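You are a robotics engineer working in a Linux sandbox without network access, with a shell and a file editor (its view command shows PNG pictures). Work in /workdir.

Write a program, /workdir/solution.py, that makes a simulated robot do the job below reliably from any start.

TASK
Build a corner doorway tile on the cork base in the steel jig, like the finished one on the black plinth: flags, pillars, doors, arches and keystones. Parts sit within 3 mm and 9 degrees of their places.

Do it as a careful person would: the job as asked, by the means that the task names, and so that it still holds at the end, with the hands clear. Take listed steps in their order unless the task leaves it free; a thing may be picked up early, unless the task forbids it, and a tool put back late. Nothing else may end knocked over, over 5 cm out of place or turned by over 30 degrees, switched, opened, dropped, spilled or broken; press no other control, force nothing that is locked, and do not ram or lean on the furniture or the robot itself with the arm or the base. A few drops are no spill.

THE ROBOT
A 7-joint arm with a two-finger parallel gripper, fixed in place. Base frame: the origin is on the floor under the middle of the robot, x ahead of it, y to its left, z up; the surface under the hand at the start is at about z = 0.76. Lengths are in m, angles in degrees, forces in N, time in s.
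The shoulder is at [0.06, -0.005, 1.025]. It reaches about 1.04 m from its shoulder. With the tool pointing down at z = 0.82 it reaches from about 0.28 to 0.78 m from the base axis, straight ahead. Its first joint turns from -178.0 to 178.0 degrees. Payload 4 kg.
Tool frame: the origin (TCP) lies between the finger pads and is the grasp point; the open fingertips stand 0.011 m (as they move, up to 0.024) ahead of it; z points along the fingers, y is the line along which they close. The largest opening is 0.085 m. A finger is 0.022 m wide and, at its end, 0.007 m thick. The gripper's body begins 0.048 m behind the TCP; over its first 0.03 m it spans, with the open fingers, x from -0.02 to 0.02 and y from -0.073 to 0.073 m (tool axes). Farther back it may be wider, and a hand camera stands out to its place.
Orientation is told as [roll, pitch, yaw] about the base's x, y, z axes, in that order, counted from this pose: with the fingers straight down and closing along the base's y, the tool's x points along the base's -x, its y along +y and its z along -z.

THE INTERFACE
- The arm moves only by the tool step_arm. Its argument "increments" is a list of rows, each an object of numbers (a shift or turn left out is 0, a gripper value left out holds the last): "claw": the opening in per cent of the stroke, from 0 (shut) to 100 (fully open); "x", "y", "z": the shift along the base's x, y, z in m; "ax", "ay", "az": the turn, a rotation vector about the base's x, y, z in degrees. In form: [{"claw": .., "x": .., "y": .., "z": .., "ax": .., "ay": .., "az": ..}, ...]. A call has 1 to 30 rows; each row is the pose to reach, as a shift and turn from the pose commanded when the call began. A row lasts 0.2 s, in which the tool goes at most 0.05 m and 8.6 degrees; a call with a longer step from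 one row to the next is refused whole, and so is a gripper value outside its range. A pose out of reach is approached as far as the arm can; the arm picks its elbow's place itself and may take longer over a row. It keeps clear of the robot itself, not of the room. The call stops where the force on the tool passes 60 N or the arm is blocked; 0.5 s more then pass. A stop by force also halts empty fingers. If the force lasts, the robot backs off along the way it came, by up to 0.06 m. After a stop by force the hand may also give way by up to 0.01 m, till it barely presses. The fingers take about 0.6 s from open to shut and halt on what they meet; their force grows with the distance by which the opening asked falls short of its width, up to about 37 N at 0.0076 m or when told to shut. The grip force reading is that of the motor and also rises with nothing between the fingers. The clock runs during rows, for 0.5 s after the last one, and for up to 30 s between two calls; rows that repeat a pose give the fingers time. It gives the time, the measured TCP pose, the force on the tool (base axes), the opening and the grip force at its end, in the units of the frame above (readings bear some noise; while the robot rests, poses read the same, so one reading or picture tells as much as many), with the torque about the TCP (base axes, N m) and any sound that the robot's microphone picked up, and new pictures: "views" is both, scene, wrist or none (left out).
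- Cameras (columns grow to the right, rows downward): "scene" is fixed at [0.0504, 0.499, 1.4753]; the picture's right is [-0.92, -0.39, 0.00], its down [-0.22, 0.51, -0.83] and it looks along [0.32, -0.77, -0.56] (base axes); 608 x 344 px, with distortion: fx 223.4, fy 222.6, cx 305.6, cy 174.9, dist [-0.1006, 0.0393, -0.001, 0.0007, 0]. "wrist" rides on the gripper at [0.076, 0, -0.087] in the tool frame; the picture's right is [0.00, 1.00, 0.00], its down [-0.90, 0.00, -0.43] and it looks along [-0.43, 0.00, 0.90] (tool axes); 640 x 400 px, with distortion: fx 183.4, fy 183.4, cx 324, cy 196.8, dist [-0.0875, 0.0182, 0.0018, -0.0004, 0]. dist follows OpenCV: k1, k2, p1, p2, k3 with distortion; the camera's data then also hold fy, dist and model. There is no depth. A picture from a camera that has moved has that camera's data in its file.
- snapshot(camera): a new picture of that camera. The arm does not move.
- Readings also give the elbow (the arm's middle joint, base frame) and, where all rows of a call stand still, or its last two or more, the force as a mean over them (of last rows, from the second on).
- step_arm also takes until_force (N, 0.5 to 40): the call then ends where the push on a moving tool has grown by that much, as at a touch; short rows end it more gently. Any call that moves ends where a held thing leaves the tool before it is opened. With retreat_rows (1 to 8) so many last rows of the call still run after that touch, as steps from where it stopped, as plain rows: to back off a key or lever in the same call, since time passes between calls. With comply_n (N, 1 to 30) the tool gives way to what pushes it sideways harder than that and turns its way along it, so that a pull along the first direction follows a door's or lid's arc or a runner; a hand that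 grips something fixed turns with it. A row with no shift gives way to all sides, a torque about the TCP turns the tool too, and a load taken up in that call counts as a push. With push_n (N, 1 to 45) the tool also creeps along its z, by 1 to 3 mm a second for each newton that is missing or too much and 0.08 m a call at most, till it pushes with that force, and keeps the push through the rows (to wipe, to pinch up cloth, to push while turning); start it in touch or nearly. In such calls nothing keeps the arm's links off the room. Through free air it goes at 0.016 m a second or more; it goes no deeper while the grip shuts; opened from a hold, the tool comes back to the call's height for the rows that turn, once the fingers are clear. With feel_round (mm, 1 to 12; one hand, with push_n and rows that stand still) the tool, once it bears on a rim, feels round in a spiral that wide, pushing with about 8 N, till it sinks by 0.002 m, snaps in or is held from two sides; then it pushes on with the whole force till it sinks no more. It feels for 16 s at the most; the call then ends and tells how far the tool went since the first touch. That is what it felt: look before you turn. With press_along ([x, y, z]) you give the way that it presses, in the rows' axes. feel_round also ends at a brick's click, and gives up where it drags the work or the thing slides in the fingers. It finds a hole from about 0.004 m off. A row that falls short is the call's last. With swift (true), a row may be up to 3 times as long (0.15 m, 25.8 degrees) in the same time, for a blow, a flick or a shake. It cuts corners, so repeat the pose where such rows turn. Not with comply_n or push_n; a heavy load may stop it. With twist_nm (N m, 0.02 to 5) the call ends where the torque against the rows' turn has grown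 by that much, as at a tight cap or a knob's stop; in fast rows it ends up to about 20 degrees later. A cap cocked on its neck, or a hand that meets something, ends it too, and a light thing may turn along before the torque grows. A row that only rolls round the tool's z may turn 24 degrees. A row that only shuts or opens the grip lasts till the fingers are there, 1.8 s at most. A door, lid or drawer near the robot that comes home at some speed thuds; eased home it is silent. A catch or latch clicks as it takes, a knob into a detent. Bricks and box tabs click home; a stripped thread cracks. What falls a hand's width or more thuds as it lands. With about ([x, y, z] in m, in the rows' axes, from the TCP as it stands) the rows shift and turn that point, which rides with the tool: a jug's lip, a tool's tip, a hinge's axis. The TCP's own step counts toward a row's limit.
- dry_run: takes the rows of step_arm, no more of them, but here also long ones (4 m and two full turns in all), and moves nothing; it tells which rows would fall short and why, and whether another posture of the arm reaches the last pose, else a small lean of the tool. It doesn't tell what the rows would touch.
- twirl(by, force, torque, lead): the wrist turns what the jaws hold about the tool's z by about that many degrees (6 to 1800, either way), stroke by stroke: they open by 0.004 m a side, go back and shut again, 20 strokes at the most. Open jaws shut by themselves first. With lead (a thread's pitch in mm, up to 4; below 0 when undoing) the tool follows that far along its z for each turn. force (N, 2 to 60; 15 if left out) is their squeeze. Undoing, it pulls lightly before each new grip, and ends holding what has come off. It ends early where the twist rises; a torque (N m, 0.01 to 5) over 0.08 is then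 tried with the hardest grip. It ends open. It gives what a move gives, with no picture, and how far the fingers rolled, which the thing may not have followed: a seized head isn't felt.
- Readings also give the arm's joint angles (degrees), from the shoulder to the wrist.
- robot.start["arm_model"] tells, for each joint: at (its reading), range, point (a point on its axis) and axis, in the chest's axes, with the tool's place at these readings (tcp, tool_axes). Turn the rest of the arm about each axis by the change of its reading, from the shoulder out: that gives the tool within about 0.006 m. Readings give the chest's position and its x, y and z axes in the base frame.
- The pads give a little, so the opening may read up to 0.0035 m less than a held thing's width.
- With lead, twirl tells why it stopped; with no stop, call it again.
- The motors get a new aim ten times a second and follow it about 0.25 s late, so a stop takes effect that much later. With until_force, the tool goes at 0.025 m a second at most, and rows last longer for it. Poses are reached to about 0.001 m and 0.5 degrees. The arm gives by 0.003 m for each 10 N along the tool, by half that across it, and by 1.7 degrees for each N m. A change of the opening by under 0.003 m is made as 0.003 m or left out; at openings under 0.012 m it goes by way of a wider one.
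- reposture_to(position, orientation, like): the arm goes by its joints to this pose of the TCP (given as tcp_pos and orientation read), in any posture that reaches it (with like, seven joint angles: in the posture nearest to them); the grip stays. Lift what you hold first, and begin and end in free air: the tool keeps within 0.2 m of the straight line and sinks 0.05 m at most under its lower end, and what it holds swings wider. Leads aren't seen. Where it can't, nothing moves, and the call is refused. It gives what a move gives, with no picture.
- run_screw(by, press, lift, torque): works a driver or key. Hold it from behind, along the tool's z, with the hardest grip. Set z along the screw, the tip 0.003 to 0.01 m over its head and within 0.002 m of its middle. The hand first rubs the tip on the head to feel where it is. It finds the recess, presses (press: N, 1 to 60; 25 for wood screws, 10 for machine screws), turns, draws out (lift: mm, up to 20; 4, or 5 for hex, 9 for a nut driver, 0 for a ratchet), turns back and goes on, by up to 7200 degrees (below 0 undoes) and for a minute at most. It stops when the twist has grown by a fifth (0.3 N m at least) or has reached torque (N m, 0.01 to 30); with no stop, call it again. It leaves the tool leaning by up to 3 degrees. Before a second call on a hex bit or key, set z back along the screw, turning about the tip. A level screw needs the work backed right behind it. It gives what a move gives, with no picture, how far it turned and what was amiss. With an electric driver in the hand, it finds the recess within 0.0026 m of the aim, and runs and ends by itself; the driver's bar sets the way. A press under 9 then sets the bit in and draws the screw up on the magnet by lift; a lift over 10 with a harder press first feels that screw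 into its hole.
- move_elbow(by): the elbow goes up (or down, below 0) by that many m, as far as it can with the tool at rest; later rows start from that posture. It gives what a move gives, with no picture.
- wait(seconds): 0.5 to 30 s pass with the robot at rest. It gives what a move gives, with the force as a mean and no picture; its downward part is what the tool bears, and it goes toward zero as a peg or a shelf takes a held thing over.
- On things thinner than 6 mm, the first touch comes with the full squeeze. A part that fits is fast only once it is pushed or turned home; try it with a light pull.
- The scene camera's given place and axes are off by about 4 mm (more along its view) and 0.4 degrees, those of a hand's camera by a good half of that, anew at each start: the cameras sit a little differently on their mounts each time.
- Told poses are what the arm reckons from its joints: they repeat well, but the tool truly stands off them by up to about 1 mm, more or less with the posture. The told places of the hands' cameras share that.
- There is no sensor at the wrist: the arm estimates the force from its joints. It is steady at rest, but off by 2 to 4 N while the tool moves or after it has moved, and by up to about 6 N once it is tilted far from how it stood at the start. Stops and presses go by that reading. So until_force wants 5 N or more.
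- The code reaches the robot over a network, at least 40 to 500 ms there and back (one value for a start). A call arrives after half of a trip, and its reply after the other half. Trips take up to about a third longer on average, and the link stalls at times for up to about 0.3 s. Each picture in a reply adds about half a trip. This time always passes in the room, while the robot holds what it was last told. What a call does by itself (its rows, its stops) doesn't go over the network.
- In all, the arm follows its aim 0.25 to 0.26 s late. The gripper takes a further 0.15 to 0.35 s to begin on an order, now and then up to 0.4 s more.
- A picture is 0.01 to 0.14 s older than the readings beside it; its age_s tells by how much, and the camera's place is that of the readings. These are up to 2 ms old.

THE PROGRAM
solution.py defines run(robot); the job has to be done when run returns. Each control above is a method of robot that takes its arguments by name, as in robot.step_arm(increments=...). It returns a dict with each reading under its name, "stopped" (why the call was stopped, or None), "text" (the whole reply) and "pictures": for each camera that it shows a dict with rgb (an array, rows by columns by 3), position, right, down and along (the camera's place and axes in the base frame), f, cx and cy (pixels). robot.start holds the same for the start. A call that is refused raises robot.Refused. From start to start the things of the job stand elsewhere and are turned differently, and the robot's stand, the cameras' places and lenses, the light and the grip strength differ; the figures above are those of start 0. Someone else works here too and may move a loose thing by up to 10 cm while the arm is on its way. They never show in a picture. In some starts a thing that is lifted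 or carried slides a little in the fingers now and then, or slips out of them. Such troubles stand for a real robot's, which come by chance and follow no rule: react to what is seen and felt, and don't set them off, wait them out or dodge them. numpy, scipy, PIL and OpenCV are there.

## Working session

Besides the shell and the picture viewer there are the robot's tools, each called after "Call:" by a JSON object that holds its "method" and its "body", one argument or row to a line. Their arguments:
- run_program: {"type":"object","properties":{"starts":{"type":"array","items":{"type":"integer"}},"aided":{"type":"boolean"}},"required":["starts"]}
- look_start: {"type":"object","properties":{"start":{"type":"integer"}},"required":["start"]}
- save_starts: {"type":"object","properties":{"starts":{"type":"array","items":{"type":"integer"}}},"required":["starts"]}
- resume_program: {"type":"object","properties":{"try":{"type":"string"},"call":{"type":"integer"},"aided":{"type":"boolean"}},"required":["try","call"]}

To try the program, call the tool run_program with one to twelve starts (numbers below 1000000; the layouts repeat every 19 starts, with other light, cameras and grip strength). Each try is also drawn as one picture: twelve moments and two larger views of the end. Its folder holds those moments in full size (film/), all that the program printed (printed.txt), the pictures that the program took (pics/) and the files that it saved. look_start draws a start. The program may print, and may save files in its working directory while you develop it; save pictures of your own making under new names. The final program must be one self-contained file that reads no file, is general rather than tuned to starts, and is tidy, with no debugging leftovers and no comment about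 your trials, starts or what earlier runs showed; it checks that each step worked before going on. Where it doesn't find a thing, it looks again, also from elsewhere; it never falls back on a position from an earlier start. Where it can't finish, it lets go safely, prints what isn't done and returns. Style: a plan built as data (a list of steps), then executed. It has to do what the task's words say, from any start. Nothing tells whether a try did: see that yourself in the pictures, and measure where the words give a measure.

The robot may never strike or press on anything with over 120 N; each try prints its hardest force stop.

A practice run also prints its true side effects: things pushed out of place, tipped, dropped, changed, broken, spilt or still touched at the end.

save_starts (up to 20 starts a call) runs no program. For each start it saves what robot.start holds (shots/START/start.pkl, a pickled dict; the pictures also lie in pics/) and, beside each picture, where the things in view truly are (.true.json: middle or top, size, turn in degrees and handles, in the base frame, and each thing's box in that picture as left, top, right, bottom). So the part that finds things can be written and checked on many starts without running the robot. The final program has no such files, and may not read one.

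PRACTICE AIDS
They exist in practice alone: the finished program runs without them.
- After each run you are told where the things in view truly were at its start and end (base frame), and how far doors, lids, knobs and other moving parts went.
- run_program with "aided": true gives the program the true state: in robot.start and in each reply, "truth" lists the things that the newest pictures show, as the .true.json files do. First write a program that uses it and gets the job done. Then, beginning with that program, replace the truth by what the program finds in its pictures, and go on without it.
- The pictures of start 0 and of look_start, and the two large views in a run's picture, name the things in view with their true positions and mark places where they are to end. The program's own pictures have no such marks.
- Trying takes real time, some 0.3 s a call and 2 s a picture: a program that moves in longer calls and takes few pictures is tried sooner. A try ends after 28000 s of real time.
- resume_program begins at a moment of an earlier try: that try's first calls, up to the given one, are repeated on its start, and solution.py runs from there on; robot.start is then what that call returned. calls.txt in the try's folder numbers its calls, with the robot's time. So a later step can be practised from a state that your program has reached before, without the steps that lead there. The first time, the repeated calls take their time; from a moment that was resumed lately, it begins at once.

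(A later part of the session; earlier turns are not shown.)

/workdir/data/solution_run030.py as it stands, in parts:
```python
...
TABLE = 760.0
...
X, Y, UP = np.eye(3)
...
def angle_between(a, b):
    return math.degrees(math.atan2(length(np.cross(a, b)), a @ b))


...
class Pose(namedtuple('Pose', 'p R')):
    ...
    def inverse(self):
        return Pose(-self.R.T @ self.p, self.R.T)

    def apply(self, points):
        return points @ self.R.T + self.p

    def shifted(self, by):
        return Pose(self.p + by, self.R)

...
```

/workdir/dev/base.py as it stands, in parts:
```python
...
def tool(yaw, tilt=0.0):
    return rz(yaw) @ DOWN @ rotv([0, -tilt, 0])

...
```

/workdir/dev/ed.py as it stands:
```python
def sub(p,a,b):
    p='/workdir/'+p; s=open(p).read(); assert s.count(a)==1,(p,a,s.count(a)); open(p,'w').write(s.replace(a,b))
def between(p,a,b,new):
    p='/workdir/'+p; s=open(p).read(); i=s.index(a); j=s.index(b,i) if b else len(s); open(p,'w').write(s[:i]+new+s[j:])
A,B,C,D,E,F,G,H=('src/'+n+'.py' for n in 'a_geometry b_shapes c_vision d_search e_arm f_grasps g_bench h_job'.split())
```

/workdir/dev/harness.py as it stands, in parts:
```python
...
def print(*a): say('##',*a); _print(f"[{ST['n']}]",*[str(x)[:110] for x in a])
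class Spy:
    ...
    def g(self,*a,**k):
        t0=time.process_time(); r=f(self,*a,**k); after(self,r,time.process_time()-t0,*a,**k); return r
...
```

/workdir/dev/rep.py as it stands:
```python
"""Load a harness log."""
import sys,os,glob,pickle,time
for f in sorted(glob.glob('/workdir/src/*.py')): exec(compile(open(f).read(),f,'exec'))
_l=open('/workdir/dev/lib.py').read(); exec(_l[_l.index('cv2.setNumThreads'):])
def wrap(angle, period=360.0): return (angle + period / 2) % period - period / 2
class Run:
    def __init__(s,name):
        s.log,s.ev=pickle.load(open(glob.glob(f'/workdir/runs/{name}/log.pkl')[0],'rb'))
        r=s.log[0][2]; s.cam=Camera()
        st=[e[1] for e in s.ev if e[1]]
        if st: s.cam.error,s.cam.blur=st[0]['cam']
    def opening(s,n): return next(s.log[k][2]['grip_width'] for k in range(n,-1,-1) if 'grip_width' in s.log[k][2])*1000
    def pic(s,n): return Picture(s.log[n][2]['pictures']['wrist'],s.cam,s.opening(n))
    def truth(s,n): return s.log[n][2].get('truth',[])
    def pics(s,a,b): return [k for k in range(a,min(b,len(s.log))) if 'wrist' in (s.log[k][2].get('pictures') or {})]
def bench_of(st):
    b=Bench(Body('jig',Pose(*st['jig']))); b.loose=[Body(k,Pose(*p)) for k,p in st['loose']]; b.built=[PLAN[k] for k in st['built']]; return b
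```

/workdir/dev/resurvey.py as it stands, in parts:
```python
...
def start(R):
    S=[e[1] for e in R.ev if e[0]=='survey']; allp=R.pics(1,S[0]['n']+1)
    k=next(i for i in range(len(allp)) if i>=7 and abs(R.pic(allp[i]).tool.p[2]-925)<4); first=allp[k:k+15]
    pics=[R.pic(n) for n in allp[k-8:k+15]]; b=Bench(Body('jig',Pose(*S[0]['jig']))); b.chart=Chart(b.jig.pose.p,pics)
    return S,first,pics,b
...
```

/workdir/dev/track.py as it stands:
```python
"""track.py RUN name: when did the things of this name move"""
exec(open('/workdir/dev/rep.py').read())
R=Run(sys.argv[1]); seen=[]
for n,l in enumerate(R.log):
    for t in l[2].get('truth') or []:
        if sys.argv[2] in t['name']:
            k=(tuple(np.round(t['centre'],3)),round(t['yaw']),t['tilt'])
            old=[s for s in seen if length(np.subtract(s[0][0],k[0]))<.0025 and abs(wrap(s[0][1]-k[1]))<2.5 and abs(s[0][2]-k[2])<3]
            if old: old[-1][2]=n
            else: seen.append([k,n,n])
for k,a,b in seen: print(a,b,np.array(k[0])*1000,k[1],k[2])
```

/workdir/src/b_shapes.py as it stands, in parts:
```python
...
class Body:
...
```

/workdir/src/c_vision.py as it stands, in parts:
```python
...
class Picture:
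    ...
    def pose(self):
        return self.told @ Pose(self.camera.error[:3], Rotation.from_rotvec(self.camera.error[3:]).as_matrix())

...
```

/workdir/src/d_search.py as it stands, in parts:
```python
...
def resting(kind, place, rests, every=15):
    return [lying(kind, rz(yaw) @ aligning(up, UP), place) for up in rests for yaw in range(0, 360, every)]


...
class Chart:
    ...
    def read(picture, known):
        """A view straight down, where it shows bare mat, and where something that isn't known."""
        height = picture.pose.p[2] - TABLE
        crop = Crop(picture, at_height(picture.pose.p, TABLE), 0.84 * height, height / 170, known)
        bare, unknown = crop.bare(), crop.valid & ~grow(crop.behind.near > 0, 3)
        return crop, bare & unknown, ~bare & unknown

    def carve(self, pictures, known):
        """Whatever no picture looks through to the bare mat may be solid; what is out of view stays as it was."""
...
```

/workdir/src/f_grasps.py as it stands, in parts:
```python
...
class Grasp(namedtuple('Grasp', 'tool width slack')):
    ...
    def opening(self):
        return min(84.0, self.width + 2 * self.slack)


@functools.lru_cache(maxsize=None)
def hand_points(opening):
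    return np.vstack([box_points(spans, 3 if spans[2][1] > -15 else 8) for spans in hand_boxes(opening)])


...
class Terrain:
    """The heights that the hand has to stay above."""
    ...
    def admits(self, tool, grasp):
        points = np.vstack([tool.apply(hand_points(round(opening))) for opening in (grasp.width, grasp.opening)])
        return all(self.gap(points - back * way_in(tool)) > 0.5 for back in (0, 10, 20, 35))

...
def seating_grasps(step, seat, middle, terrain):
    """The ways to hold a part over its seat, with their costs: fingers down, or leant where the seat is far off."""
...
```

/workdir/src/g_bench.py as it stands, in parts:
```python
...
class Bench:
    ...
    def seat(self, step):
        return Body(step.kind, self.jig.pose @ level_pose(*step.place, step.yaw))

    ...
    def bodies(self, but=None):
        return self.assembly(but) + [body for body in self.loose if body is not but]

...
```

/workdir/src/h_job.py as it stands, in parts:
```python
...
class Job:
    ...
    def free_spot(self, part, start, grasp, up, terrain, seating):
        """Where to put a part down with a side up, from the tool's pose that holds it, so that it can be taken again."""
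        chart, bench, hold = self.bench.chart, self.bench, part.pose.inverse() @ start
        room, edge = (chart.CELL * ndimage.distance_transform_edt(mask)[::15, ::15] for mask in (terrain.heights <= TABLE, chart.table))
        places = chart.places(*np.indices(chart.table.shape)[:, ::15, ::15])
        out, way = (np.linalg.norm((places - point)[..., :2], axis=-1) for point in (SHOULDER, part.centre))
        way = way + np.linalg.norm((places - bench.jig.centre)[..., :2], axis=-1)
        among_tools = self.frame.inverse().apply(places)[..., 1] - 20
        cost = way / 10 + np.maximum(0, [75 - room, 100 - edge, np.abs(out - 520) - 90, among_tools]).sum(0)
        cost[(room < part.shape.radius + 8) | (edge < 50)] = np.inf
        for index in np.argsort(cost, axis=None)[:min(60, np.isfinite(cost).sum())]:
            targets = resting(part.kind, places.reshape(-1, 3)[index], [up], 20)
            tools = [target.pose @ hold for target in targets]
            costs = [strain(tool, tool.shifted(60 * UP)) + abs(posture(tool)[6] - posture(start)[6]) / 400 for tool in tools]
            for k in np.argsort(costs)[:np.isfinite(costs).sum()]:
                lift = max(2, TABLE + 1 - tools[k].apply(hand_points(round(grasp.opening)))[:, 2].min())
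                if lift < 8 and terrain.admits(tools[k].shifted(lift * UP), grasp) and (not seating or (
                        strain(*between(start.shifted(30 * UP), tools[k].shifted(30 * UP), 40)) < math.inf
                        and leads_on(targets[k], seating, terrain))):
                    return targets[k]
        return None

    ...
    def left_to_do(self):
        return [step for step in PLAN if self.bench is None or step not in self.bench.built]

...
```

Call:
{"method": "run_program", "body": {
  "starts": [442,447,448,449,451,452],
  "aided": true
}}

```text
start 442: the program ran to its end; ended at 1406 s after 705 calls; force stops 0; side effects: none; picture: runs/034_start442/film.png
truly, at the start (base frame, m): holed floor flag middle [0.457, -0.651, 0.764], turned -7.0 degrees; holed floor flag middle [0.361, -0.643, 0.764], turned -161.0 degrees; holed floor flag middle [0.382, -0.435, 0.764], turned -99.0 degrees; plain floor flag middle [0.424, -0.56, 0.764], turned -107.0 degrees; corner pillar middle [0.01, -0.405, 0.798], turned -155.0 degrees; door jamb middle [-0.101, -0.361, 0.788], turned -178.0 degrees; door jamb middle [0.122, -0.375, 0.788], turned -70.0 degrees; plank door middle [0.046, -0.51, 0.795], turned 144.0 degrees; plank door middle [0.071, -0.477, 0.795], turned 144.0 degrees; stone arch middle [0.231, -0.401, 0.774], turned 163.0 degrees; stone arch middle [0.07, -0.378, 0.774], turned -102.0 degrees; ochre keystone middle [0.16, -0.414, 0.768], turned 76.0 degrees; ochre keystone middle [0.478, -0.592, 0.768], turned -136.0 degrees; slotted parts holder middle [0.058, -0.494, 0.769], turned 144.0 degrees; single doorway tile middle [-0.075, -0.63, 0.789], turned 180.0 degrees; steel tile jig middle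 [0.27, -0.525, 0.777], turned 180.0 degrees
truly, at the end (base frame, m): holed floor flag middle [0.288, -0.541, 0.776], turned 178.0 degrees; holed floor flag middle [0.289, -0.503, 0.776], turned -92.0 degrees; holed floor flag middle [0.25, -0.54, 0.776], turned 88.0 degrees; plain floor flag middle [0.251, -0.501, 0.776], turned 178.0 degrees; corner pillar middle [0.297, -0.551, 0.819], turned 178.0 degrees; door jamb middle [0.299, -0.494, 0.809], turned 89.0 degrees; door jamb middle [0.24, -0.549, 0.809], turned 178.0 degrees; plank door middle [0.298, -0.523, 0.811], turned 87.0 degrees; stone arch middle [0.261, -0.55, 0.843], turned 177.0 degrees; stone arch middle [0.298, -0.515, 0.843], turned 88.0 degrees; ochre keystone middle [0.269, -0.55, 0.853], turned 177.0 degrees; ochre keystone middle [0.298, -0.523, 0.853], turned 88.0 degrees; steel tile jig middle [0.269, -0.521, 0.777], turned 178.0 degrees; rough plaster cast middle [0.25, -0.66, 0.766], turned 180.0 degrees; slotted parts holder middle [0.058, -0.493, 0.769], turned 144.0 degrees; stirring rod middle [0.175, -0.715, 0.763], turned -90.0 degrees
[204] regrasp corner pillar
[229] regrasp corner pillar
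[298] regrasp first jamb
[349] regrasp second jamb
[455] regrasp first arch
[519] regrasp second arch
[522] second arch: no arch is in sight
[705] The tile is built.
calls 705 sim 1406s real 1550s cpu 207s feels 7
TRUTH all seated | peak force 13

start 447: the program ran to its end; ended at 931 s after 557 calls; force stops 0; side effects: none; picture: runs/034_start447/film.png
truly, at the start (base frame, m): holed floor flag middle [0.097, -0.504, 0.764], turned -135.0 degrees; holed floor flag middle [0.414, -0.404, 0.764], turned -76.0 degrees; holed floor flag middle [0.33, -0.64, 0.764], turned -153.0 degrees; plain floor flag middle [0.155, -0.41, 0.764], turned 174.0 degrees; corner pillar middle [0.285, -0.405, 0.798], turned 137.0 degrees; door jamb middle [-0.043, -0.476, 0.788], turned 66.0 degrees; door jamb middle [0.34, -0.465, 0.788], turned -38.0 degrees; plank door middle [0.012, -0.57, 0.795], turned -179.0 degrees; plank door middle [0.011, -0.528, 0.795], turned -179.0 degrees; stone arch middle [0.395, -0.477, 0.774], turned 75.0 degrees; stone arch middle [-0.153, -0.431, 0.774], turned 91.0 degrees; ochre keystone middle [0.164, -0.36, 0.768], turned -176.0 degrees; ochre keystone middle [0.209, -0.367, 0.768], turned -59.0 degrees; steel tile jig middle [0.22, -0.525, 0.777], turned 180.0 degrees; rough plaster cast middle [0.2, -0.66, 0.766], turned 180.0 degrees; slotted parts holder middle [0.012, -0.549, 0.769], turned -179.0 degrees
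truly, at the end (base frame, m): holed floor flag middle [0.201, -0.544, 0.776], turned 90.0 degrees; holed floor flag middle [0.239, -0.544, 0.776], turned 180.0 degrees; holed floor flag middle [0.239, -0.506, 0.776], turned -90.0 degrees; plain floor flag middle [0.201, -0.506, 0.776], turned 180.0 degrees; corner pillar middle [0.249, -0.554, 0.819], turned 180.0 degrees; door jamb middle [0.249, -0.497, 0.809], turned 90.0 degrees; door jamb middle [0.191, -0.554, 0.809], turned 180.0 degrees; plank door middle [0.249, -0.525, 0.811], turned -90.0 degrees; stone arch middle [0.212, -0.554, 0.843], turned 180.0 degrees; stone arch middle [0.249, -0.518, 0.843], turned 90.0 degrees; ochre keystone middle [0.249, -0.526, 0.853], turned 90.0 degrees; ochre keystone middle [0.22, -0.554, 0.853], turned 0.0 degrees; steel tile jig middle [0.22, -0.525, 0.777], turned 180.0 degrees; rough plaster cast middle [0.2, -0.66, 0.766], turned 180.0 degrees; slotted parts holder middle [0.012, -0.548, 0.769], turned -179.0 degrees; stirring rod middle [0.125, -0.715, 0.763], turned -90.0 degrees
[168] regrasp corner pillar
[216] regrasp first jamb
[292] regrasp second jamb
[407] regrasp first arch
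[465] regrasp second arch
[557] The tile is built.
calls 557 sim 931s real 1009s cpu 124s feels 4
TRUTH all seated | peak force 7

start 448: the program ran to its end; ended at 1262 s after 639 calls; force stops 0; side effects: none; picture: runs/034_start448/film.png
truly, at the start (base frame, m): holed floor flag middle [0.481, -0.187, 0.764], turned 14.0 degrees; holed floor flag middle [0.421, -0.282, 0.764], turned 116.0 degrees; holed floor flag middle [0.646, -0.299, 0.764], turned 0.0 degrees; plain floor flag middle [0.754, -0.248, 0.764], turned 33.0 degrees; corner pillar middle [0.72, -0.305, 0.798], turned -113.0 degrees; door jamb middle [0.384, -0.412, 0.788], turned -25.0 degrees; door jamb middle [0.28, -0.45, 0.788], turned -139.0 degrees; plank door middle [0.39, -0.543, 0.795], turned -162.0 degrees; plank door middle [0.377, -0.503, 0.795], turned -162.0 degrees; stone arch middle [0.256, -0.63, 0.774], turned 122.0 degrees; stone arch middle [0.218, -0.499, 0.774], turned -94.0 degrees; ochre keystone middle [0.323, -0.387, 0.768], turned 41.0 degrees; ochre keystone middle [0.443, -0.224, 0.768], turned 146.0 degrees; finished sample tile middle [0.728, -0.127, 0.818], turned -135.0 degrees
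truly, at the end (base frame, m): holed floor flag middle [0.527, -0.33, 0.776], turned -45.0 degrees; holed floor flag middle [0.528, -0.384, 0.776], turned 135.0 degrees; holed floor flag middle [0.554, -0.356, 0.776], turned -137.0 degrees; plain floor flag middle [0.501, -0.357, 0.776], turned -135.0 degrees; corner pillar middle [0.567, -0.357, 0.819], turned -135.0 degrees; door jamb middle [0.527, -0.397, 0.809], turned -139.0 degrees; door jamb middle [0.527, -0.316, 0.809], turned 135.0 degrees; plank door middle [0.547, -0.336, 0.811], turned 135.0 degrees; stone arch middle [0.541, -0.331, 0.843], turned 135.0 degrees; stone arch middle [0.542, -0.383, 0.843], turned -135.0 degrees; ochre keystone middle [0.547, -0.338, 0.853], turned 135.0 degrees; ochre keystone middle [0.548, -0.378, 0.853], turned -135.0 degrees; steel tile jig middle [0.527, -0.357, 0.777], turned -135.0 degrees; rough plaster cast middle [0.608, -0.467, 0.766], turned -135.0 degrees; slotted parts holder middle [0.383, -0.522, 0.769], turned -162.0 degrees; stirring rod middle [0.594, -0.558, 0.763], turned -45.0 degrees
[228] regrasp corner pillar
[278] regrasp first jamb
[329] regrasp second jamb
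[452] regrasp first arch
[539] regrasp second arch
[639] The tile is built.
calls 639 sim 1262s real 1778s cpu 255s feels 11
TRUTH all seated | peak force 11

start 449: the program ran to its end; ended at 980 s after 600 calls; force stops 0; side effects: none; picture: runs/034_start449/film.png
truly, at the start (base frame, m): holed floor flag middle [0.215, -0.272, 0.764], turned 155.0 degrees; holed floor flag middle [0.306, -0.189, 0.764], turned -94.0 degrees; holed floor flag middle [0.428, -0.081, 0.764], turned -9.0 degrees; plain floor flag middle [0.546, -0.229, 0.764], turned -3.0 degrees; corner pillar middle [0.271, -0.252, 0.798], turned 149.0 degrees; door jamb middle [0.199, -0.463, 0.788], turned -70.0 degrees; door jamb middle [0.397, -0.143, 0.788], turned 75.0 degrees; plank door middle [0.262, -0.411, 0.795], turned -147.0 degrees; plank door middle [0.239, -0.376, 0.795], turned -147.0 degrees; stone arch middle [0.321, -0.345, 0.774], turned 170.0 degrees; stone arch middle [0.474, -0.029, 0.774], turned 137.0 degrees; ochre keystone middle [0.548, -0.121, 0.768], turned -64.0 degrees; ochre keystone middle [0.63, -0.17, 0.768], turned -41.0 degrees; steel tile jig middle [0.421, -0.251, 0.777], turned -135.0 degrees; rough plaster cast middle [0.502, -0.361, 0.766], turned -135.0 degrees; finished sample tile middle [0.622, -0.021, 0.818], turned -135.0 degrees
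truly, at the end (base frame, m): holed floor flag middle [0.444, -0.251, 0.776], turned -135.0 degrees; holed floor flag middle [0.417, -0.278, 0.776], turned 135.0 degrees; holed floor flag middle [0.417, -0.224, 0.776], turned -45.0 degrees; plain floor flag middle [0.39, -0.251, 0.776], turned -135.0 degrees; corner pillar middle [0.457, -0.251, 0.819], turned -135.0 degrees; door jamb middle [0.417, -0.21, 0.809], turned 135.0 degrees; door jamb middle [0.417, -0.291, 0.809], turned -135.0 degrees; plank door middle [0.437, -0.231, 0.811], turned -45.0 degrees; stone arch middle [0.431, -0.276, 0.843], turned -135.0 degrees; stone arch middle [0.432, -0.225, 0.843], turned 135.0 degrees; ochre keystone middle [0.437, -0.23, 0.853], turned -45.0 degrees; ochre keystone middle [0.437, -0.27, 0.853], turned 45.0 degrees; steel tile jig middle [0.417, -0.251, 0.777], turned -135.0 degrees; rough plaster cast middle [0.502, -0.361, 0.766], turned -135.0 degrees; slotted parts holder middle [0.25, -0.393, 0.769], turned -147.0 degrees; stirring rod middle [0.488, -0.453, 0.763], turned -45.0 degrees
[225] regrasp corner pillar
[270] regrasp first jamb
[329] regrasp second jamb
[434] regrasp first arch
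[483] regrasp second arch
[600] The tile is built.
calls 600 sim 980s real 1287s cpu 211s feels 3
TRUTH all seated | peak force 10

start 451: the program ran to its end; ended at 1518 s after 775 calls; force stops 0; side effects: none; picture: runs/034_start451/film.png
truly, at the start (base frame, m): holed floor flag middle [0.44, -0.659, 0.764], turned 74.0 degrees; holed floor flag middle [0.427, -0.448, 0.764], turned 171.0 degrees; holed floor flag middle [0.349, -0.413, 0.764], turned 56.0 degrees; plain floor flag middle [0.346, -0.511, 0.764], turned -7.0 degrees; corner pillar middle [0.321, -0.594, 0.798], turned -81.0 degrees; door jamb middle [0.201, -0.361, 0.788], turned -36.0 degrees; door jamb middle [0.178, -0.411, 0.788], turned -3.0 degrees; plank door middle [-0.044, -0.543, 0.795], turned -159.0 degrees; plank door middle [-0.058, -0.504, 0.795], turned -159.0 degrees; stone arch middle [0.053, -0.469, 0.774], turned -1.0 degrees; stone arch middle [-0.047, -0.388, 0.774], turned 14.0 degrees; ochre keystone middle [0.231, -0.42, 0.768], turned 24.0 degrees; ochre keystone middle [0.504, -0.404, 0.768], turned 86.0 degrees; finished sample tile middle [0.525, -0.505, 0.818], turned 180.0 degrees; steel tile jig middle [0.22, -0.525, 0.777], turned 180.0 degrees
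truly, at the end (base frame, m): holed floor flag middle [0.243, -0.539, 0.776], turned 179.0 degrees; holed floor flag middle [0.24, -0.501, 0.776], turned -89.0 degrees; holed floor flag middle [0.204, -0.542, 0.776], turned 94.0 degrees; plain floor flag middle [0.202, -0.504, 0.776], turned -178.0 degrees; corner pillar middle [0.252, -0.549, 0.819], turned -177.0 degrees; door jamb middle [0.25, -0.492, 0.809], turned 93.0 degrees; door jamb middle [0.195, -0.552, 0.809], turned -177.0 degrees; plank door middle [0.223, -0.551, 0.811], turned -177.0 degrees; plank door middle [0.251, -0.52, 0.811], turned -87.0 degrees; stone arch middle [0.215, -0.551, 0.843], turned -177.0 degrees; stone arch middle [0.251, -0.513, 0.843], turned 93.0 degrees; ochre keystone middle [0.252, -0.521, 0.853], turned 93.0 degrees; ochre keystone middle [0.223, -0.55, 0.853], turned 3.0 degrees; steel tile jig middle [0.222, -0.522, 0.777], turned -177.0 degrees; rough plaster cast middle [0.2, -0.66, 0.766], turned 180.0 degrees; slotted parts holder middle [-0.051, -0.523, 0.769], turned -160.0 degrees
[64] inner flag: stopped in row 24: the held thing left the tool; the commanded pose is now the measured one
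[65] inner flag: the plain flag is not in the fingers as it should be
[263] corner flag: stopped in row 16: the held thing left the tool; the commanded pose is now the measured one
[400] regrasp corner pillar
[446] regrasp first jamb
[495] regrasp second jamb
[607] regrasp first arch
[659] regrasp second arch
[775] The tile is built.
calls 775 sim 1518s real 1742s cpu 296s feels 8
TRUTH all seated | peak force 9

start 452: the program ran to its end; ended at 1378 s after 685 calls; force stops 0; side effects: none; picture: runs/034_start452/film.png
truly, at the start (base frame, m): holed floor flag middle [0.505, -0.21, 0.764], turned 98.0 degrees; holed floor flag middle [0.419, -0.297, 0.764], turned 66.0 degrees; holed floor flag middle [0.715, -0.256, 0.764], turned -35.0 degrees; plain floor flag middle [0.557, -0.114, 0.764], turned -15.0 degrees; corner pillar middle [0.582, -0.254, 0.798], turned -73.0 degrees; door jamb middle [0.605, -0.217, 0.788], turned 49.0 degrees; door jamb middle [0.356, -0.363, 0.788], turned 6.0 degrees; plank door middle [0.329, -0.511, 0.795], turned -116.0 degrees; plank door middle [0.291, -0.492, 0.795], turned -116.0 degrees; stone arch middle [0.33, -0.415, 0.774], turned -40.0 degrees; stone arch middle [0.434, -0.504, 0.774], turned 27.0 degrees; ochre keystone middle [0.463, -0.441, 0.768], turned -77.0 degrees; ochre keystone middle [0.666, -0.289, 0.768], turned -135.0 degrees; slotted parts holder middle [0.31, -0.501, 0.769], turned -116.0 degrees; single doorway tile middle [0.357, -0.675, 0.789], turned -135.0 degrees; grey floor tile middle [0.297, -0.735, 0.764], turned -130.0 degrees
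truly, at the end (base frame, m): holed floor flag middle [0.526, -0.329, 0.776], turned -46.0 degrees; holed floor flag middle [0.526, -0.382, 0.776], turned 135.0 degrees; holed floor flag middle [0.553, -0.356, 0.776], turned -135.0 degrees; plain floor flag middle [0.499, -0.355, 0.776], turned -136.0 degrees; corner pillar middle [0.566, -0.356, 0.819], turned -137.0 degrees; door jamb middle [0.525, -0.396, 0.809], turned -135.0 degrees; door jamb middle [0.526, -0.315, 0.809], turned 134.0 degrees; plank door middle [0.547, -0.336, 0.811], turned -46.0 degrees; stone arch middle [0.541, -0.33, 0.843], turned 135.0 degrees; stone arch middle [0.54, -0.381, 0.843], turned -136.0 degrees; ochre keystone middle [0.547, -0.336, 0.853], turned -46.0 degrees; ochre keystone middle [0.546, -0.376, 0.853], turned -136.0 degrees; steel tile jig middle [0.526, -0.356, 0.777], turned -135.0 degrees; rough plaster cast middle [0.608, -0.467, 0.766], turned -135.0 degrees; slotted parts holder middle [0.309, -0.501, 0.769], turned -116.0 degrees; stirring rod middle [0.594, -0.559, 0.763], turned -45.0 degrees
[207] regrasp corner pillar
[225] regrasp corner pillar
[249] corner pillar: stopped in row 13: the held thing left the tool; the commanded pose is now the measured one
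[371] regrasp first jamb
[425] regrasp second jamb
[527] regrasp first arch
[574] regrasp second arch
[685] The tile is built.
calls 685 sim 1378s real 1604s cpu 245s feels 7
TRUTH all seated | peak force 8
```

```bash
cd /workdir; export OMP_NUM_THREADS=1 OPENBLAS_NUM_THREADS=1; awk -F'[][ ]' '$2>=490 && $2<=640' runs/034_start442/diag.txt | cut -c1-230 | grep -v "  jig q\|    id\|sits"; python3 dev/track.py 034_start442 arch | tail -12;  awk -F'[][ ]' '$2>=195 && $2<=335' runs/034_start452/diag.txt | cut -c1-230 | grep -v "  jig q\|    id\|sits"
```

```text
[493 955s]   examine q 0.76 moved [0.1 0.3 0. ] 0.3 truth d [-0.5 -0.6  0.6] yaw -0.2 tilt 0
[498 963s]   took w 18.7 hold-nominal [ 0.3 -0.  -0.1]
[501 967s] SLIDE arch 10.7 7.4
[503 974s]   hold CHANGED [1.2 0.6] 4.9 to seat [ 0.6  0.8 52.9] truth d [-0.1 -7.8 -9.3] yaw -0.2 tilt 0
[509 987s]   FEEL 1.5 from [-0.2 -0.7 33.8] went [2.3 1.  8.8] 6s
[512 990s]   hold CHANGED [-1.3 -2.2] -4.4 to seat [ 0.4 -0.3 55.8] truth d [-0.8 -8.8 -9.1] yaw -0.1 tilt 10
[516 1013s]   FEEL 2.0 from [-0.3 -0.9 35.1] went [ 0.8 -1.3 15.3] 18s
[519 1016s]   hold CHANGED [-2.4 -3.7] -11.3 to seat [ 1.  -0.4 57.3] truth d [-0.2 -7.5 -7.7] yaw -0.1 tilt 24
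[519 1016s] ## regrasp second arch
[522 1026s] ## second arch: no arch is in sight
[562 1092s]   suspects [-34. -14.  81.] [-196.  114.    6.] [-1. 37. 33.] [11. -2. 27.] [51. 32. 11.] [ -3. -29.  23.]
[570 1122s] survey 63s cpu missing [] built 10 cam [ 0.1  1.   5.1 -0.1 -0.1 -0. ] 0.80 [('arc', -31, -6, 97, 33)]
[570 1122s] == second arch 0.5s at [-31.  -6.  97.] r 569 up [-0.5 -0.   0.8] slack 7 turn: close [0. 1. 0.] slants 20 13 -> up [0. 0. 1.] at [-149.  -61.   13.]
[576 1161s]   examine q 0.74 moved [-0.3  0.  -0.4] 1.4 truth d [-0.1 -0.1  0.7] yaw 0.1 tilt 32
[580 1168s]   took w 18.7 hold-nominal [0.4 0.  0.1]
[582 1173s]   hold same [0. 0.] 0.0 to seat [122.5  48.3 -53.6] truth d [-0.8 -0.5  1.2] yaw 0.2 tilt 1
[587 1182s] == second arch 0.1s at [-149.  -61.   13.] r 588 up [0. 0. 1.] slack 7 direct lean 0
[593 1190s]   examine q 0.75 moved [-0.7 -2.4  0. ] 0.4 truth d [-0.3 -0.6  0.6] yaw -0.4 tilt 0
[596 1197s]   took w 18.7 hold-nominal [ 0.5  0.  -0.2]
[598 1201s]   hold same [-0.  0.] -0.0 to seat [ 0.8 -0.1 53.1] truth d [-0.4 -0.8  1.1] yaw -0.2 tilt 1
[611 1224s] == first keystone 0.1s at [ 114. -103.    8.] r 426 up [0. 0. 1.] slack 7 direct lean 0
[617 1235s]   examine q 0.83 moved [0.3 0.5 0. ] 0.1 truth d [ 0.1 -0.6  0. ] yaw -0.1 tilt 0
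[623 1244s]   took w 21.2 hold-nominal [0.8 0.  0.5]
[625 1249s]   hold same [0. 0.] -0.0 to seat [-0.2 -0.3 29.6] truth d [-0.5 -0.2  0.8] yaw -0.7 tilt 1
[638 1269s] == second keystone 1.4s at [-211.   64.    8.] r 725 up [0. 0. 1.] slack 7 turn: close [1. 0. 0.] slants 20 70 -> up [0. 1. 0.] at [-146. -121.   10.]
[640 1276s]   examine q 0.81 moved [0.1 0.3 0. ] 0.6 truth d [-0.6 -0.7  0. ] yaw 179.3 tilt 0
507 514 [ 298. -523.  868.] 88 7
508 509 [ 298. -526.  861.] 87 19
510 510 [ 298. -526.  873.] 87 19
511 512 [ 298. -523.  888.] 88 10
515 520 [ 298. -522.  858.] 90 25
517 517 [ 296. -520.  865.] 89 24
518 519 [ 299. -522.  892.] 88 24
521 580 [ 300. -516.  857.] 91 32
581 583 [ 421. -466.  790.] 80 1
584 596 [ 420. -467.  774.] 80 0
597 602 [ 299. -515.  897.] 88 1
603 705 [ 299. -515.  843.] 88 1
[198 394s]   FEEL 2.0 from [-0.4 -1.2 19.8] went [0.2 0.7 8.5] 5s
[201 397s]   hold same [ 0. -0.] 0.0 to seat [ 0.7 -0.2 37.2] truth d [ 3.5  3.8 -7.7] yaw 0.2 tilt 3
[206 408s]   FEEL 2.5 from [-0.3 -1.1 19.1] went [-0.4  1.1  7.7] 5s
[207 409s] ## regrasp corner pillar
[209 413s]   hold same [-0.  0.] -0.0 to seat [-39.6 150.2  -7. ] truth d [ 0.8  4.5 -8.5] yaw 0.2 tilt 3
[214 422s] == corner pillar 0.1s at [-106. -106.   38.] r 510 up [0. 0. 1.] slack 7 direct lean 0
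[220 430s]   examine q 0.70 moved [-0.6  2.3  0. ] 0.2 truth d [0.3 0.1 0.4] yaw -0.2 tilt 0
[223 438s]   took w 18.9 hold-nominal [0.7 0.  0.9]
[225 442s]   hold CHANGED [ 0.1 23.7] 0.0 to seat [-1.9  2.1 12.8] truth d [-1.1  5.3 -6.2] yaw 0.2 tilt 9
[225 442s] ## regrasp corner pillar
[227 448s]   hold CHANGED [-0.   6.2] -0.0 to seat [-38.2 147.8 -12.2] truth d [-1.8  3.6 -2.2] yaw 0.4 tilt 4
[232 456s] == corner pillar 0.1s at [-106. -106.   38.] r 510 up [0. 0. 1.] slack 7 direct lean 0
[238 465s]   examine q 0.68 moved [-3.6  5.6  0. ] 0.7 truth d [ 0.3 -0.2  0.4] yaw -0.7 tilt 0
[238 465s] == corner pillar 0.1s at [-107. -113.   38.] r 505 up [0. 0. 1.] slack 7 direct lean 0
[244 476s]   examine q 0.69 moved [ 0.1 -0.1  0. ] 0.3 truth d [ 0.2 -0.1  0.4] yaw -0.4 tilt 0
[248 485s]   took w 18.9 hold-nominal [0.6 0.  0.1]
[249 489s] ## corner pillar: stopped in row 13: the held thing left the tool; the commanded pose is now the measured one
[289 558s]   suspects [-104.   -1.    9.] [ 21. 135.  19.] [418. 175.  13.] [-43.   5.  25.] [ 8. -0. 25.] [-152.   -6.    3.]
[289 558s] survey 24s cpu missing [] built 4 cam [-0.1  0.6 -0.1 -0.1 -0.2  0. ] 0.65 [('pil', -102, -1, 9, 90)]
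[289 558s] == corner pillar 0.7s at [-102.   -1.    9.] r 609 up [1. 0. 0.] slack 7 turn: close [0. 1. 0.] slants 20 70 -> up [0. 0. 1.] at [-106. -106.   38.]
[295 584s]   examine q 0.60 moved [-0.3 -0.1  0. ] 0.3 truth d [ 1.1  0.7 -0.2] yaw 84.6 tilt 90
[299 592s]   took w 19.2 hold-nominal [0.5 0.  1. ]
[301 597s]   hold same [-0.  0.] 0.0 to seat [-39.5 150.2  -1.6] truth d [-0.1  0.4  0.2] yaw 0.3 tilt 0
[306 607s] == corner pillar 0.1s at [-106. -106.   38.] r 510 up [0. 0. 1.] slack 7 direct lean 0
[313 624s]   examine q 0.69 moved [-1.   0.5  0. ] 0.6 truth d [ 0.7 -0.1  0.4] yaw -0.6 tilt 0
[318 634s]   took w 19.2 hold-nominal [ 0.6  0.  -0.7]
[320 638s]   hold same [-0.  0.] 0.0 to seat [-0.2 -0.1 38.3] truth d [0.3 0.4 0.2] yaw -0.0 tilt 0
[330 658s] == first jamb 0.1s at [-154.  -44.   28.] r 586 up [0. 0. 1.] slack 7 direct lean 0
```

```bash
cd /workdir; export OMP_NUM_THREADS=1 OPENBLAS_NUM_THREADS=1; cat > dev/aside.py <<'E'
LIB=1; exec(open('/workdir/dev/resurvey.py').read())
R=Run(sys.argv[1]); n=int(sys.argv[2]); S,first,pics0,b0=start(R); chart=b0.chart; chart.carve(pics0,bench_of(S[0]).bodies())
e=[e for e in R.ev if e[0]=='hold' and e[1]['n']==n][0]; st=e[2]; b=bench_of(st); b.chart=chart; P=R.pic(n)
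job=Job.__new__(Job); job.bench=b; job.frame=b0.jig.pose; kind,h=st['held']; part=Body(kind,P.tool@Pose(*h)); step=job.left_to_do()[0]
seating=seating_grasps(step,b.seat(step),b.jig.centre,Terrain(chart,b.bodies(),4,12)); g=seating[0][1]; T=Terrain(chart,b.bodies(),4)
print('tilt',part.tilt)
for up in part.shape.rests:
    if angle_between(part.pose.R@up,UP)<60:
        t=resting(kind,b.jig.centre,[up],20)[0]; tool=t.pose@part.pose.inverse()@P.tool
        print(up,'lift',TABLE+1-tool.apply(hand_points(round(g.opening)))[:,2].min(),[ (lambda x:x and x.centre)(job.free_spot(part,P.tool,g,up,T,s)) for s in (seating,())])
E
python3 dev/aside.py 034_start442 519
```

```text
tilt 11.452980303462168
[0. 0. 1.] lift 1.6884140847603248 [None, None]
```

```bash
cd /workdir; export OMP_NUM_THREADS=1 OPENBLAS_NUM_THREADS=1; python3 - <<'E'
exec(open('/workdir/dev/ed.py').read())
sub(F,'''        return min(84.0, self.width + 2 * self.slack)
''','''        return min(84.0, self.width + 2 * self.slack)

    @property
    def hand(self):
        """Points all over the hand, both shut on the part and open."""
        return np.vstack([hand_points(round(opening)) for opening in (self.width, self.opening)])
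''')
sub(F,'''        points = np.vstack([tool.apply(hand_points(round(opening))) for opening in (grasp.width, grasp.opening)])
''','''        points = tool.apply(grasp.hand)
''')
sub(H,'''                lift = max(2, TABLE + 1 - tools[k].apply(hand_points(round(grasp.opening)))[:, 2].min())
                if lift < 8 and terrain.admits(tools[k].shifted(lift * UP), grasp) and (not seating or (
''','''                lift = max(2, TABLE + 1 - tools[k].apply(grasp.hand)[:, 2].min())
                if lift < (8 if seating else 20) and terrain.admits(tools[k].shifted(lift * UP), grasp) and (not seating or (
''')
E
python3 dev/aside.py 034_start442 519; for r in 034_start448 034_start451 034_start449; do echo $r; grep -h "SLIDE\|hold CH\|FEEL\|##" runs/$r/diag.txt | cut -c1-130 | tail -24; done
```

```text
tilt 11.452980303462168
[0. 0. 1.] lift 1.6884140847603248 [array([ 420.02, -464.96,  773.4 ]), array([ 420.02, -464.96,  773.4 ])]
034_start448
[276 541s] SLIDE jamb 17.2 1.9
[278 546s]   hold CHANGED [-0.  12.2] 0.0 to seat [ 1.1 -0.1 24.3] truth d [ 1.4  2.3 -5. ] yaw -0.4 tilt 1
[278 546s] ## regrasp first jamb
[281 555s]   hold CHANGED [0.  1.5] -0.0 to seat [ 89.8 160.3  -9.2] truth d [ 0.6  2.9 -3.5] yaw 0.2 tilt 0
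[305 616s]   FEEL 1.5 from [-0.3 -0.3  9.6] went [ 0.3 -0.2  9.7] 19s
[327 653s] SLIDE jamb 11.6 -4.1
[329 659s]   hold CHANGED [-0.1 19.2] 0.0 to seat [ 0.1  0.1 18.8] truth d [ 3.8 -3.   7.6] yaw 0.5 tilt 0
[329 659s] ## regrasp second jamb
[432 842s] SLIDE arch 16.4 8.3
[435 850s]   hold CHANGED [1.2 5.1] 5.0 to seat [-0.4 -0.5 48.4] truth d [  5.9   6.5 -10.9] yaw 0.1 tilt 1
[442 876s]   FEEL 1.5 from [ 0.5 -0.6 24.8] went [0.2 0.2 6.1] 19s
[445 879s]   hold CHANGED [-3.2 -2.1] -9.4 to seat [ 0.6 -0.2 55.8] truth d [ 6.9  7.2 -5.5] yaw -0.3 tilt 25
[449 902s]   FEEL 2.0 from [ 0.6 -0.  18.8] went [ 0.  -0.9  0.6] 18s
[452 905s]   hold CHANGED [-3.1 -2.1] -10.8 to seat [ 1.  -0.  56.3] truth d [ 5.6  5.9 -4.6] yaw 0.0 tilt 26
[452 905s] ## regrasp first arch
[454 912s]   hold CHANGED [ 0.2 -2.9] -1.9 to seat [ 75.1 145.3 -51.6] truth d [-0.6  6.6 -8.8] yaw -0.1 tilt 15
[508 1002s] SLIDE arch 15.6 7.8
[511 1013s]   hold CHANGED [1.  6.3] 4.5 to seat [ 1.   0.2 47.7] truth d [-5.1  6.7 -8.9] yaw -0.2 tilt 0
[518 1039s]   FEEL 1.5 from [ 1.5 -1.2 16.1] went [-0.3 -0.3  0.1] 18s
[528 1068s]   FEEL 2.0 from [ 1.  -0.6 16.1] went [ 0.7 -0.7  0.2] 18s
[538 1096s]   FEEL 2.5 from [ 0.1 -0.1 16.2] went [ 0.1 -1.1  0.3] 18s
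[539 1097s] ## regrasp second arch
[541 1102s]   hold CHANGED [ 1.9 -1.8] 5.8 to seat [ 75.8  94.1 -53.4] truth d [-6.1  5.7 -8.8] yaw -0.4 tilt 0
[639 1262s] ## The tile is built.
034_start451
[389 784s]   FEEL 2.0 from [-1.2 -1.  24.2] went [ 0.6  1.4 10. ] 5s
[399 812s]   FEEL 2.5 from [-1.2 -0.3 15.1] went [1.2 1.1 1.2] 18s
[400 813s] ## regrasp corner pillar
[444 886s] SLIDE jamb 10.4 -3.2
[446 893s]   hold CHANGED [-0.  16.5] 0.0 to seat [ 1.   0.2 21.8] truth d [-3.5 -0.8  4.2] yaw 0.7 tilt 1
[446 893s] ## regrasp first jamb
[468 935s]   hold CHANGED [-0.7 -1.6] -1.9 to seat [ 0.1  0.2 39.5] truth d [-0.9  0.2 -0.4] yaw -0.8 tilt 1
[493 978s] SLIDE jamb 13.8 2.6
[495 984s]   hold CHANGED [-0.  16.9] 0.0 to seat [-0.2  0.6 20.6] truth d [-0.1  1.7  1.7] yaw 0.2 tilt 0
[495 984s] ## regrasp second jamb
[497 989s]   hold CHANGED [ 0.  -3.6] -0.0 to seat [121.6  -4.1  -2.8] truth d [-1.   1.4 -1.9] yaw 0.1 tilt 1
[537 1060s]   hold CHANGED [0.7 2.5] 0.9 to seat [-0.3  0.5 98.7] truth d [ 0.3 -0.3 -0.9] yaw 0.1 tilt 1
[544 1088s]   FEEL 1.5 from [ 0.1 -0.5  2.1] went [-0.5 -0.8  1. ] 18s
[591 1171s] SLIDE arch 16.3 8.7
[593 1178s]   hold CHANGED [1.1 7.1] 5.1 to seat [ 0.   0.5 46. ] truth d [-9.  -0.  -8.9] yaw 0.0 tilt 0
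[597 1201s]   FEEL 1.5 from [ 1.1 -0.4 17.3] went [-0.1 -0.3  0.2] 18s
[604 1227s]   FEEL 2.0 from [-0.1 -0.6 17.2] went [-1.  -0.1  0.1] 18s
[607 1230s]   hold CHANGED [0.1 1.7] 0.0 to seat [ 0.6  0.7 51.6] truth d [-7.9 -0.4 -7.7] yaw 0.1 tilt 4
[607 1230s] ## regrasp first arch
[609 1235s]   hold CHANGED [-0.1 -0.9] 0.0 to seat [-146.5   24.6  -53.7] truth d [-7.9  2.7 -8.4] yaw -0.1 tilt 4
[657 1313s] SLIDE arch 17.5 7.2
[659 1320s]   hold CHANGED [-0.   9.3] 0.0 to seat [ 0.4  0.3 43.4] truth d [-0.9  6.9 -7.2] yaw 0.1 tilt 0
[659 1320s] ## regrasp second arch
[775 1518s] ## The tile is built.
034_start449
[65 123s]   hold CHANGED [ 0.2 -2. ] 2.4 to seat [ 0.8 -0.4 27.3] truth d [-0.2  0.9 -1.1] yaw -0.1 tilt 1
[203 324s] SLIDE pillar 11.4 4.7
[205 329s]   hold CHANGED [-3.1  5. ] -3.8 to seat [-1.   0.5 32. ] truth d [-2.3  3.2 -6.4] yaw 0.1 tilt 1
[209 351s]   FEEL 1.5 from [ 1.1 -0.6  6.9] went [ 0.  -0.2  0.3] 18s
[216 375s]   FEEL 2.0 from [ 0.7 -0.7  6.8] went [-0.2 -0.7  0.4] 18s
[224 400s]   FEEL 2.5 from [ 0.6 -0.7  6.3] went [0.8 1.1 1.3] 18s
[225 401s] ## regrasp corner pillar
[268 466s] SLIDE jamb 11.4 -2.6
[270 472s]   hold CHANGED [ 0.  20.5] 0.0 to seat [-0.3  0.6 18.2] truth d [2.3 3.3 9.6] yaw -0.1 tilt 0
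[270 472s] ## regrasp first jamb
[272 480s]   hold CHANGED [-0. -3.] 0.0 to seat [ 63.7 160.3  -3.7] truth d [1.4 3.6 6.4] yaw 0.1 tilt 0
[326 556s] SLIDE jamb 17.6 6.4
[329 566s]   hold CHANGED [-1.6  5.9] -4.4 to seat [-0.7  0.8 31.7] truth d [  4.9  -4.8 -12.2] yaw -0.0 tilt 0
[329 566s] ## regrasp second jamb
[432 729s] SLIDE arch 12.3 -2.4
[434 732s]   hold CHANGED [ 0.  16.9] -0.0 to seat [-0.1  0.5 35.9] truth d [1.4 2.5 4.6] yaw -0.5 tilt 0
[434 732s] ## regrasp first arch
[481 798s] SLIDE arch 11.9 -9.0
[483 803s]   hold CHANGED [-0.1 22.8] -0.0 to seat [-1.1  0.1 30.1] truth d [ 5.7 -5.5 10.7] yaw -0.3 tilt 0
[483 803s] ## regrasp second arch
[600 980s] ## The tile is built.
```

```bash
cd /workdir; cat dev/build.sh; dev/build.sh; wc solution.py src/*.py; python3 -c "import runpy;runpy.run_path('solution.py')"; ls dev
```

```text
#!/bin/bash
# build.sh [extra dev files...]
cd /workdir; cat src/*.py "$@" > solution.py; python3 -c "import ast;ast.parse(open('solution.py').read())"; wc solution.py
  1862  10797 100763 solution.py
  1862  10797 100763 solution.py
    97    353   2747 src/a_geometry.py
   178   1084   8396 src/b_shapes.py
   243   1534  12817 src/c_vision.py
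   243   1593  13818 src/d_search.py
   125    680   5660 src/e_arm.py
   217   1553  11903 src/f_grasps.py
   195   1466  11520 src/g_bench.py
   460   2339  23106 src/h_job.py
   104    195  10796 src/y_patterns.py
  3724  21594 201526 total
absent.py
aside.py
base.py
before_sweep.py
build.sh
check_end.py
chooses.py
collect.py
doors.py
drops.py
drops2.py
ed.py
ends.py
ex1.py
ex2.py
ex3.py
ex4.py
ex5.py
ex6.py
ex7.py
ex8.py
ex9.py
exam.py
exam2.py
fake.py
hand_obs.py
harness.py
harvest2.py
hold1.py
hold2.py
hold3.py
holder.py
holds.py
imp.py
imp2.py
jigfind.py
jigfind2.py
layouts.py
learn.py
learn2.py
lib.py
maps.py
motion.py
ontile.py
pack.py
path.py
peek.py
plantest.py
rep.py
resume.py
resurvey.py
seats.py
seats2.py
sheet.py
slides.py
stand.py
tilts.py
track.py
v1.py
v2.py
v3.py
v4.py
v5.py
v6.py
```

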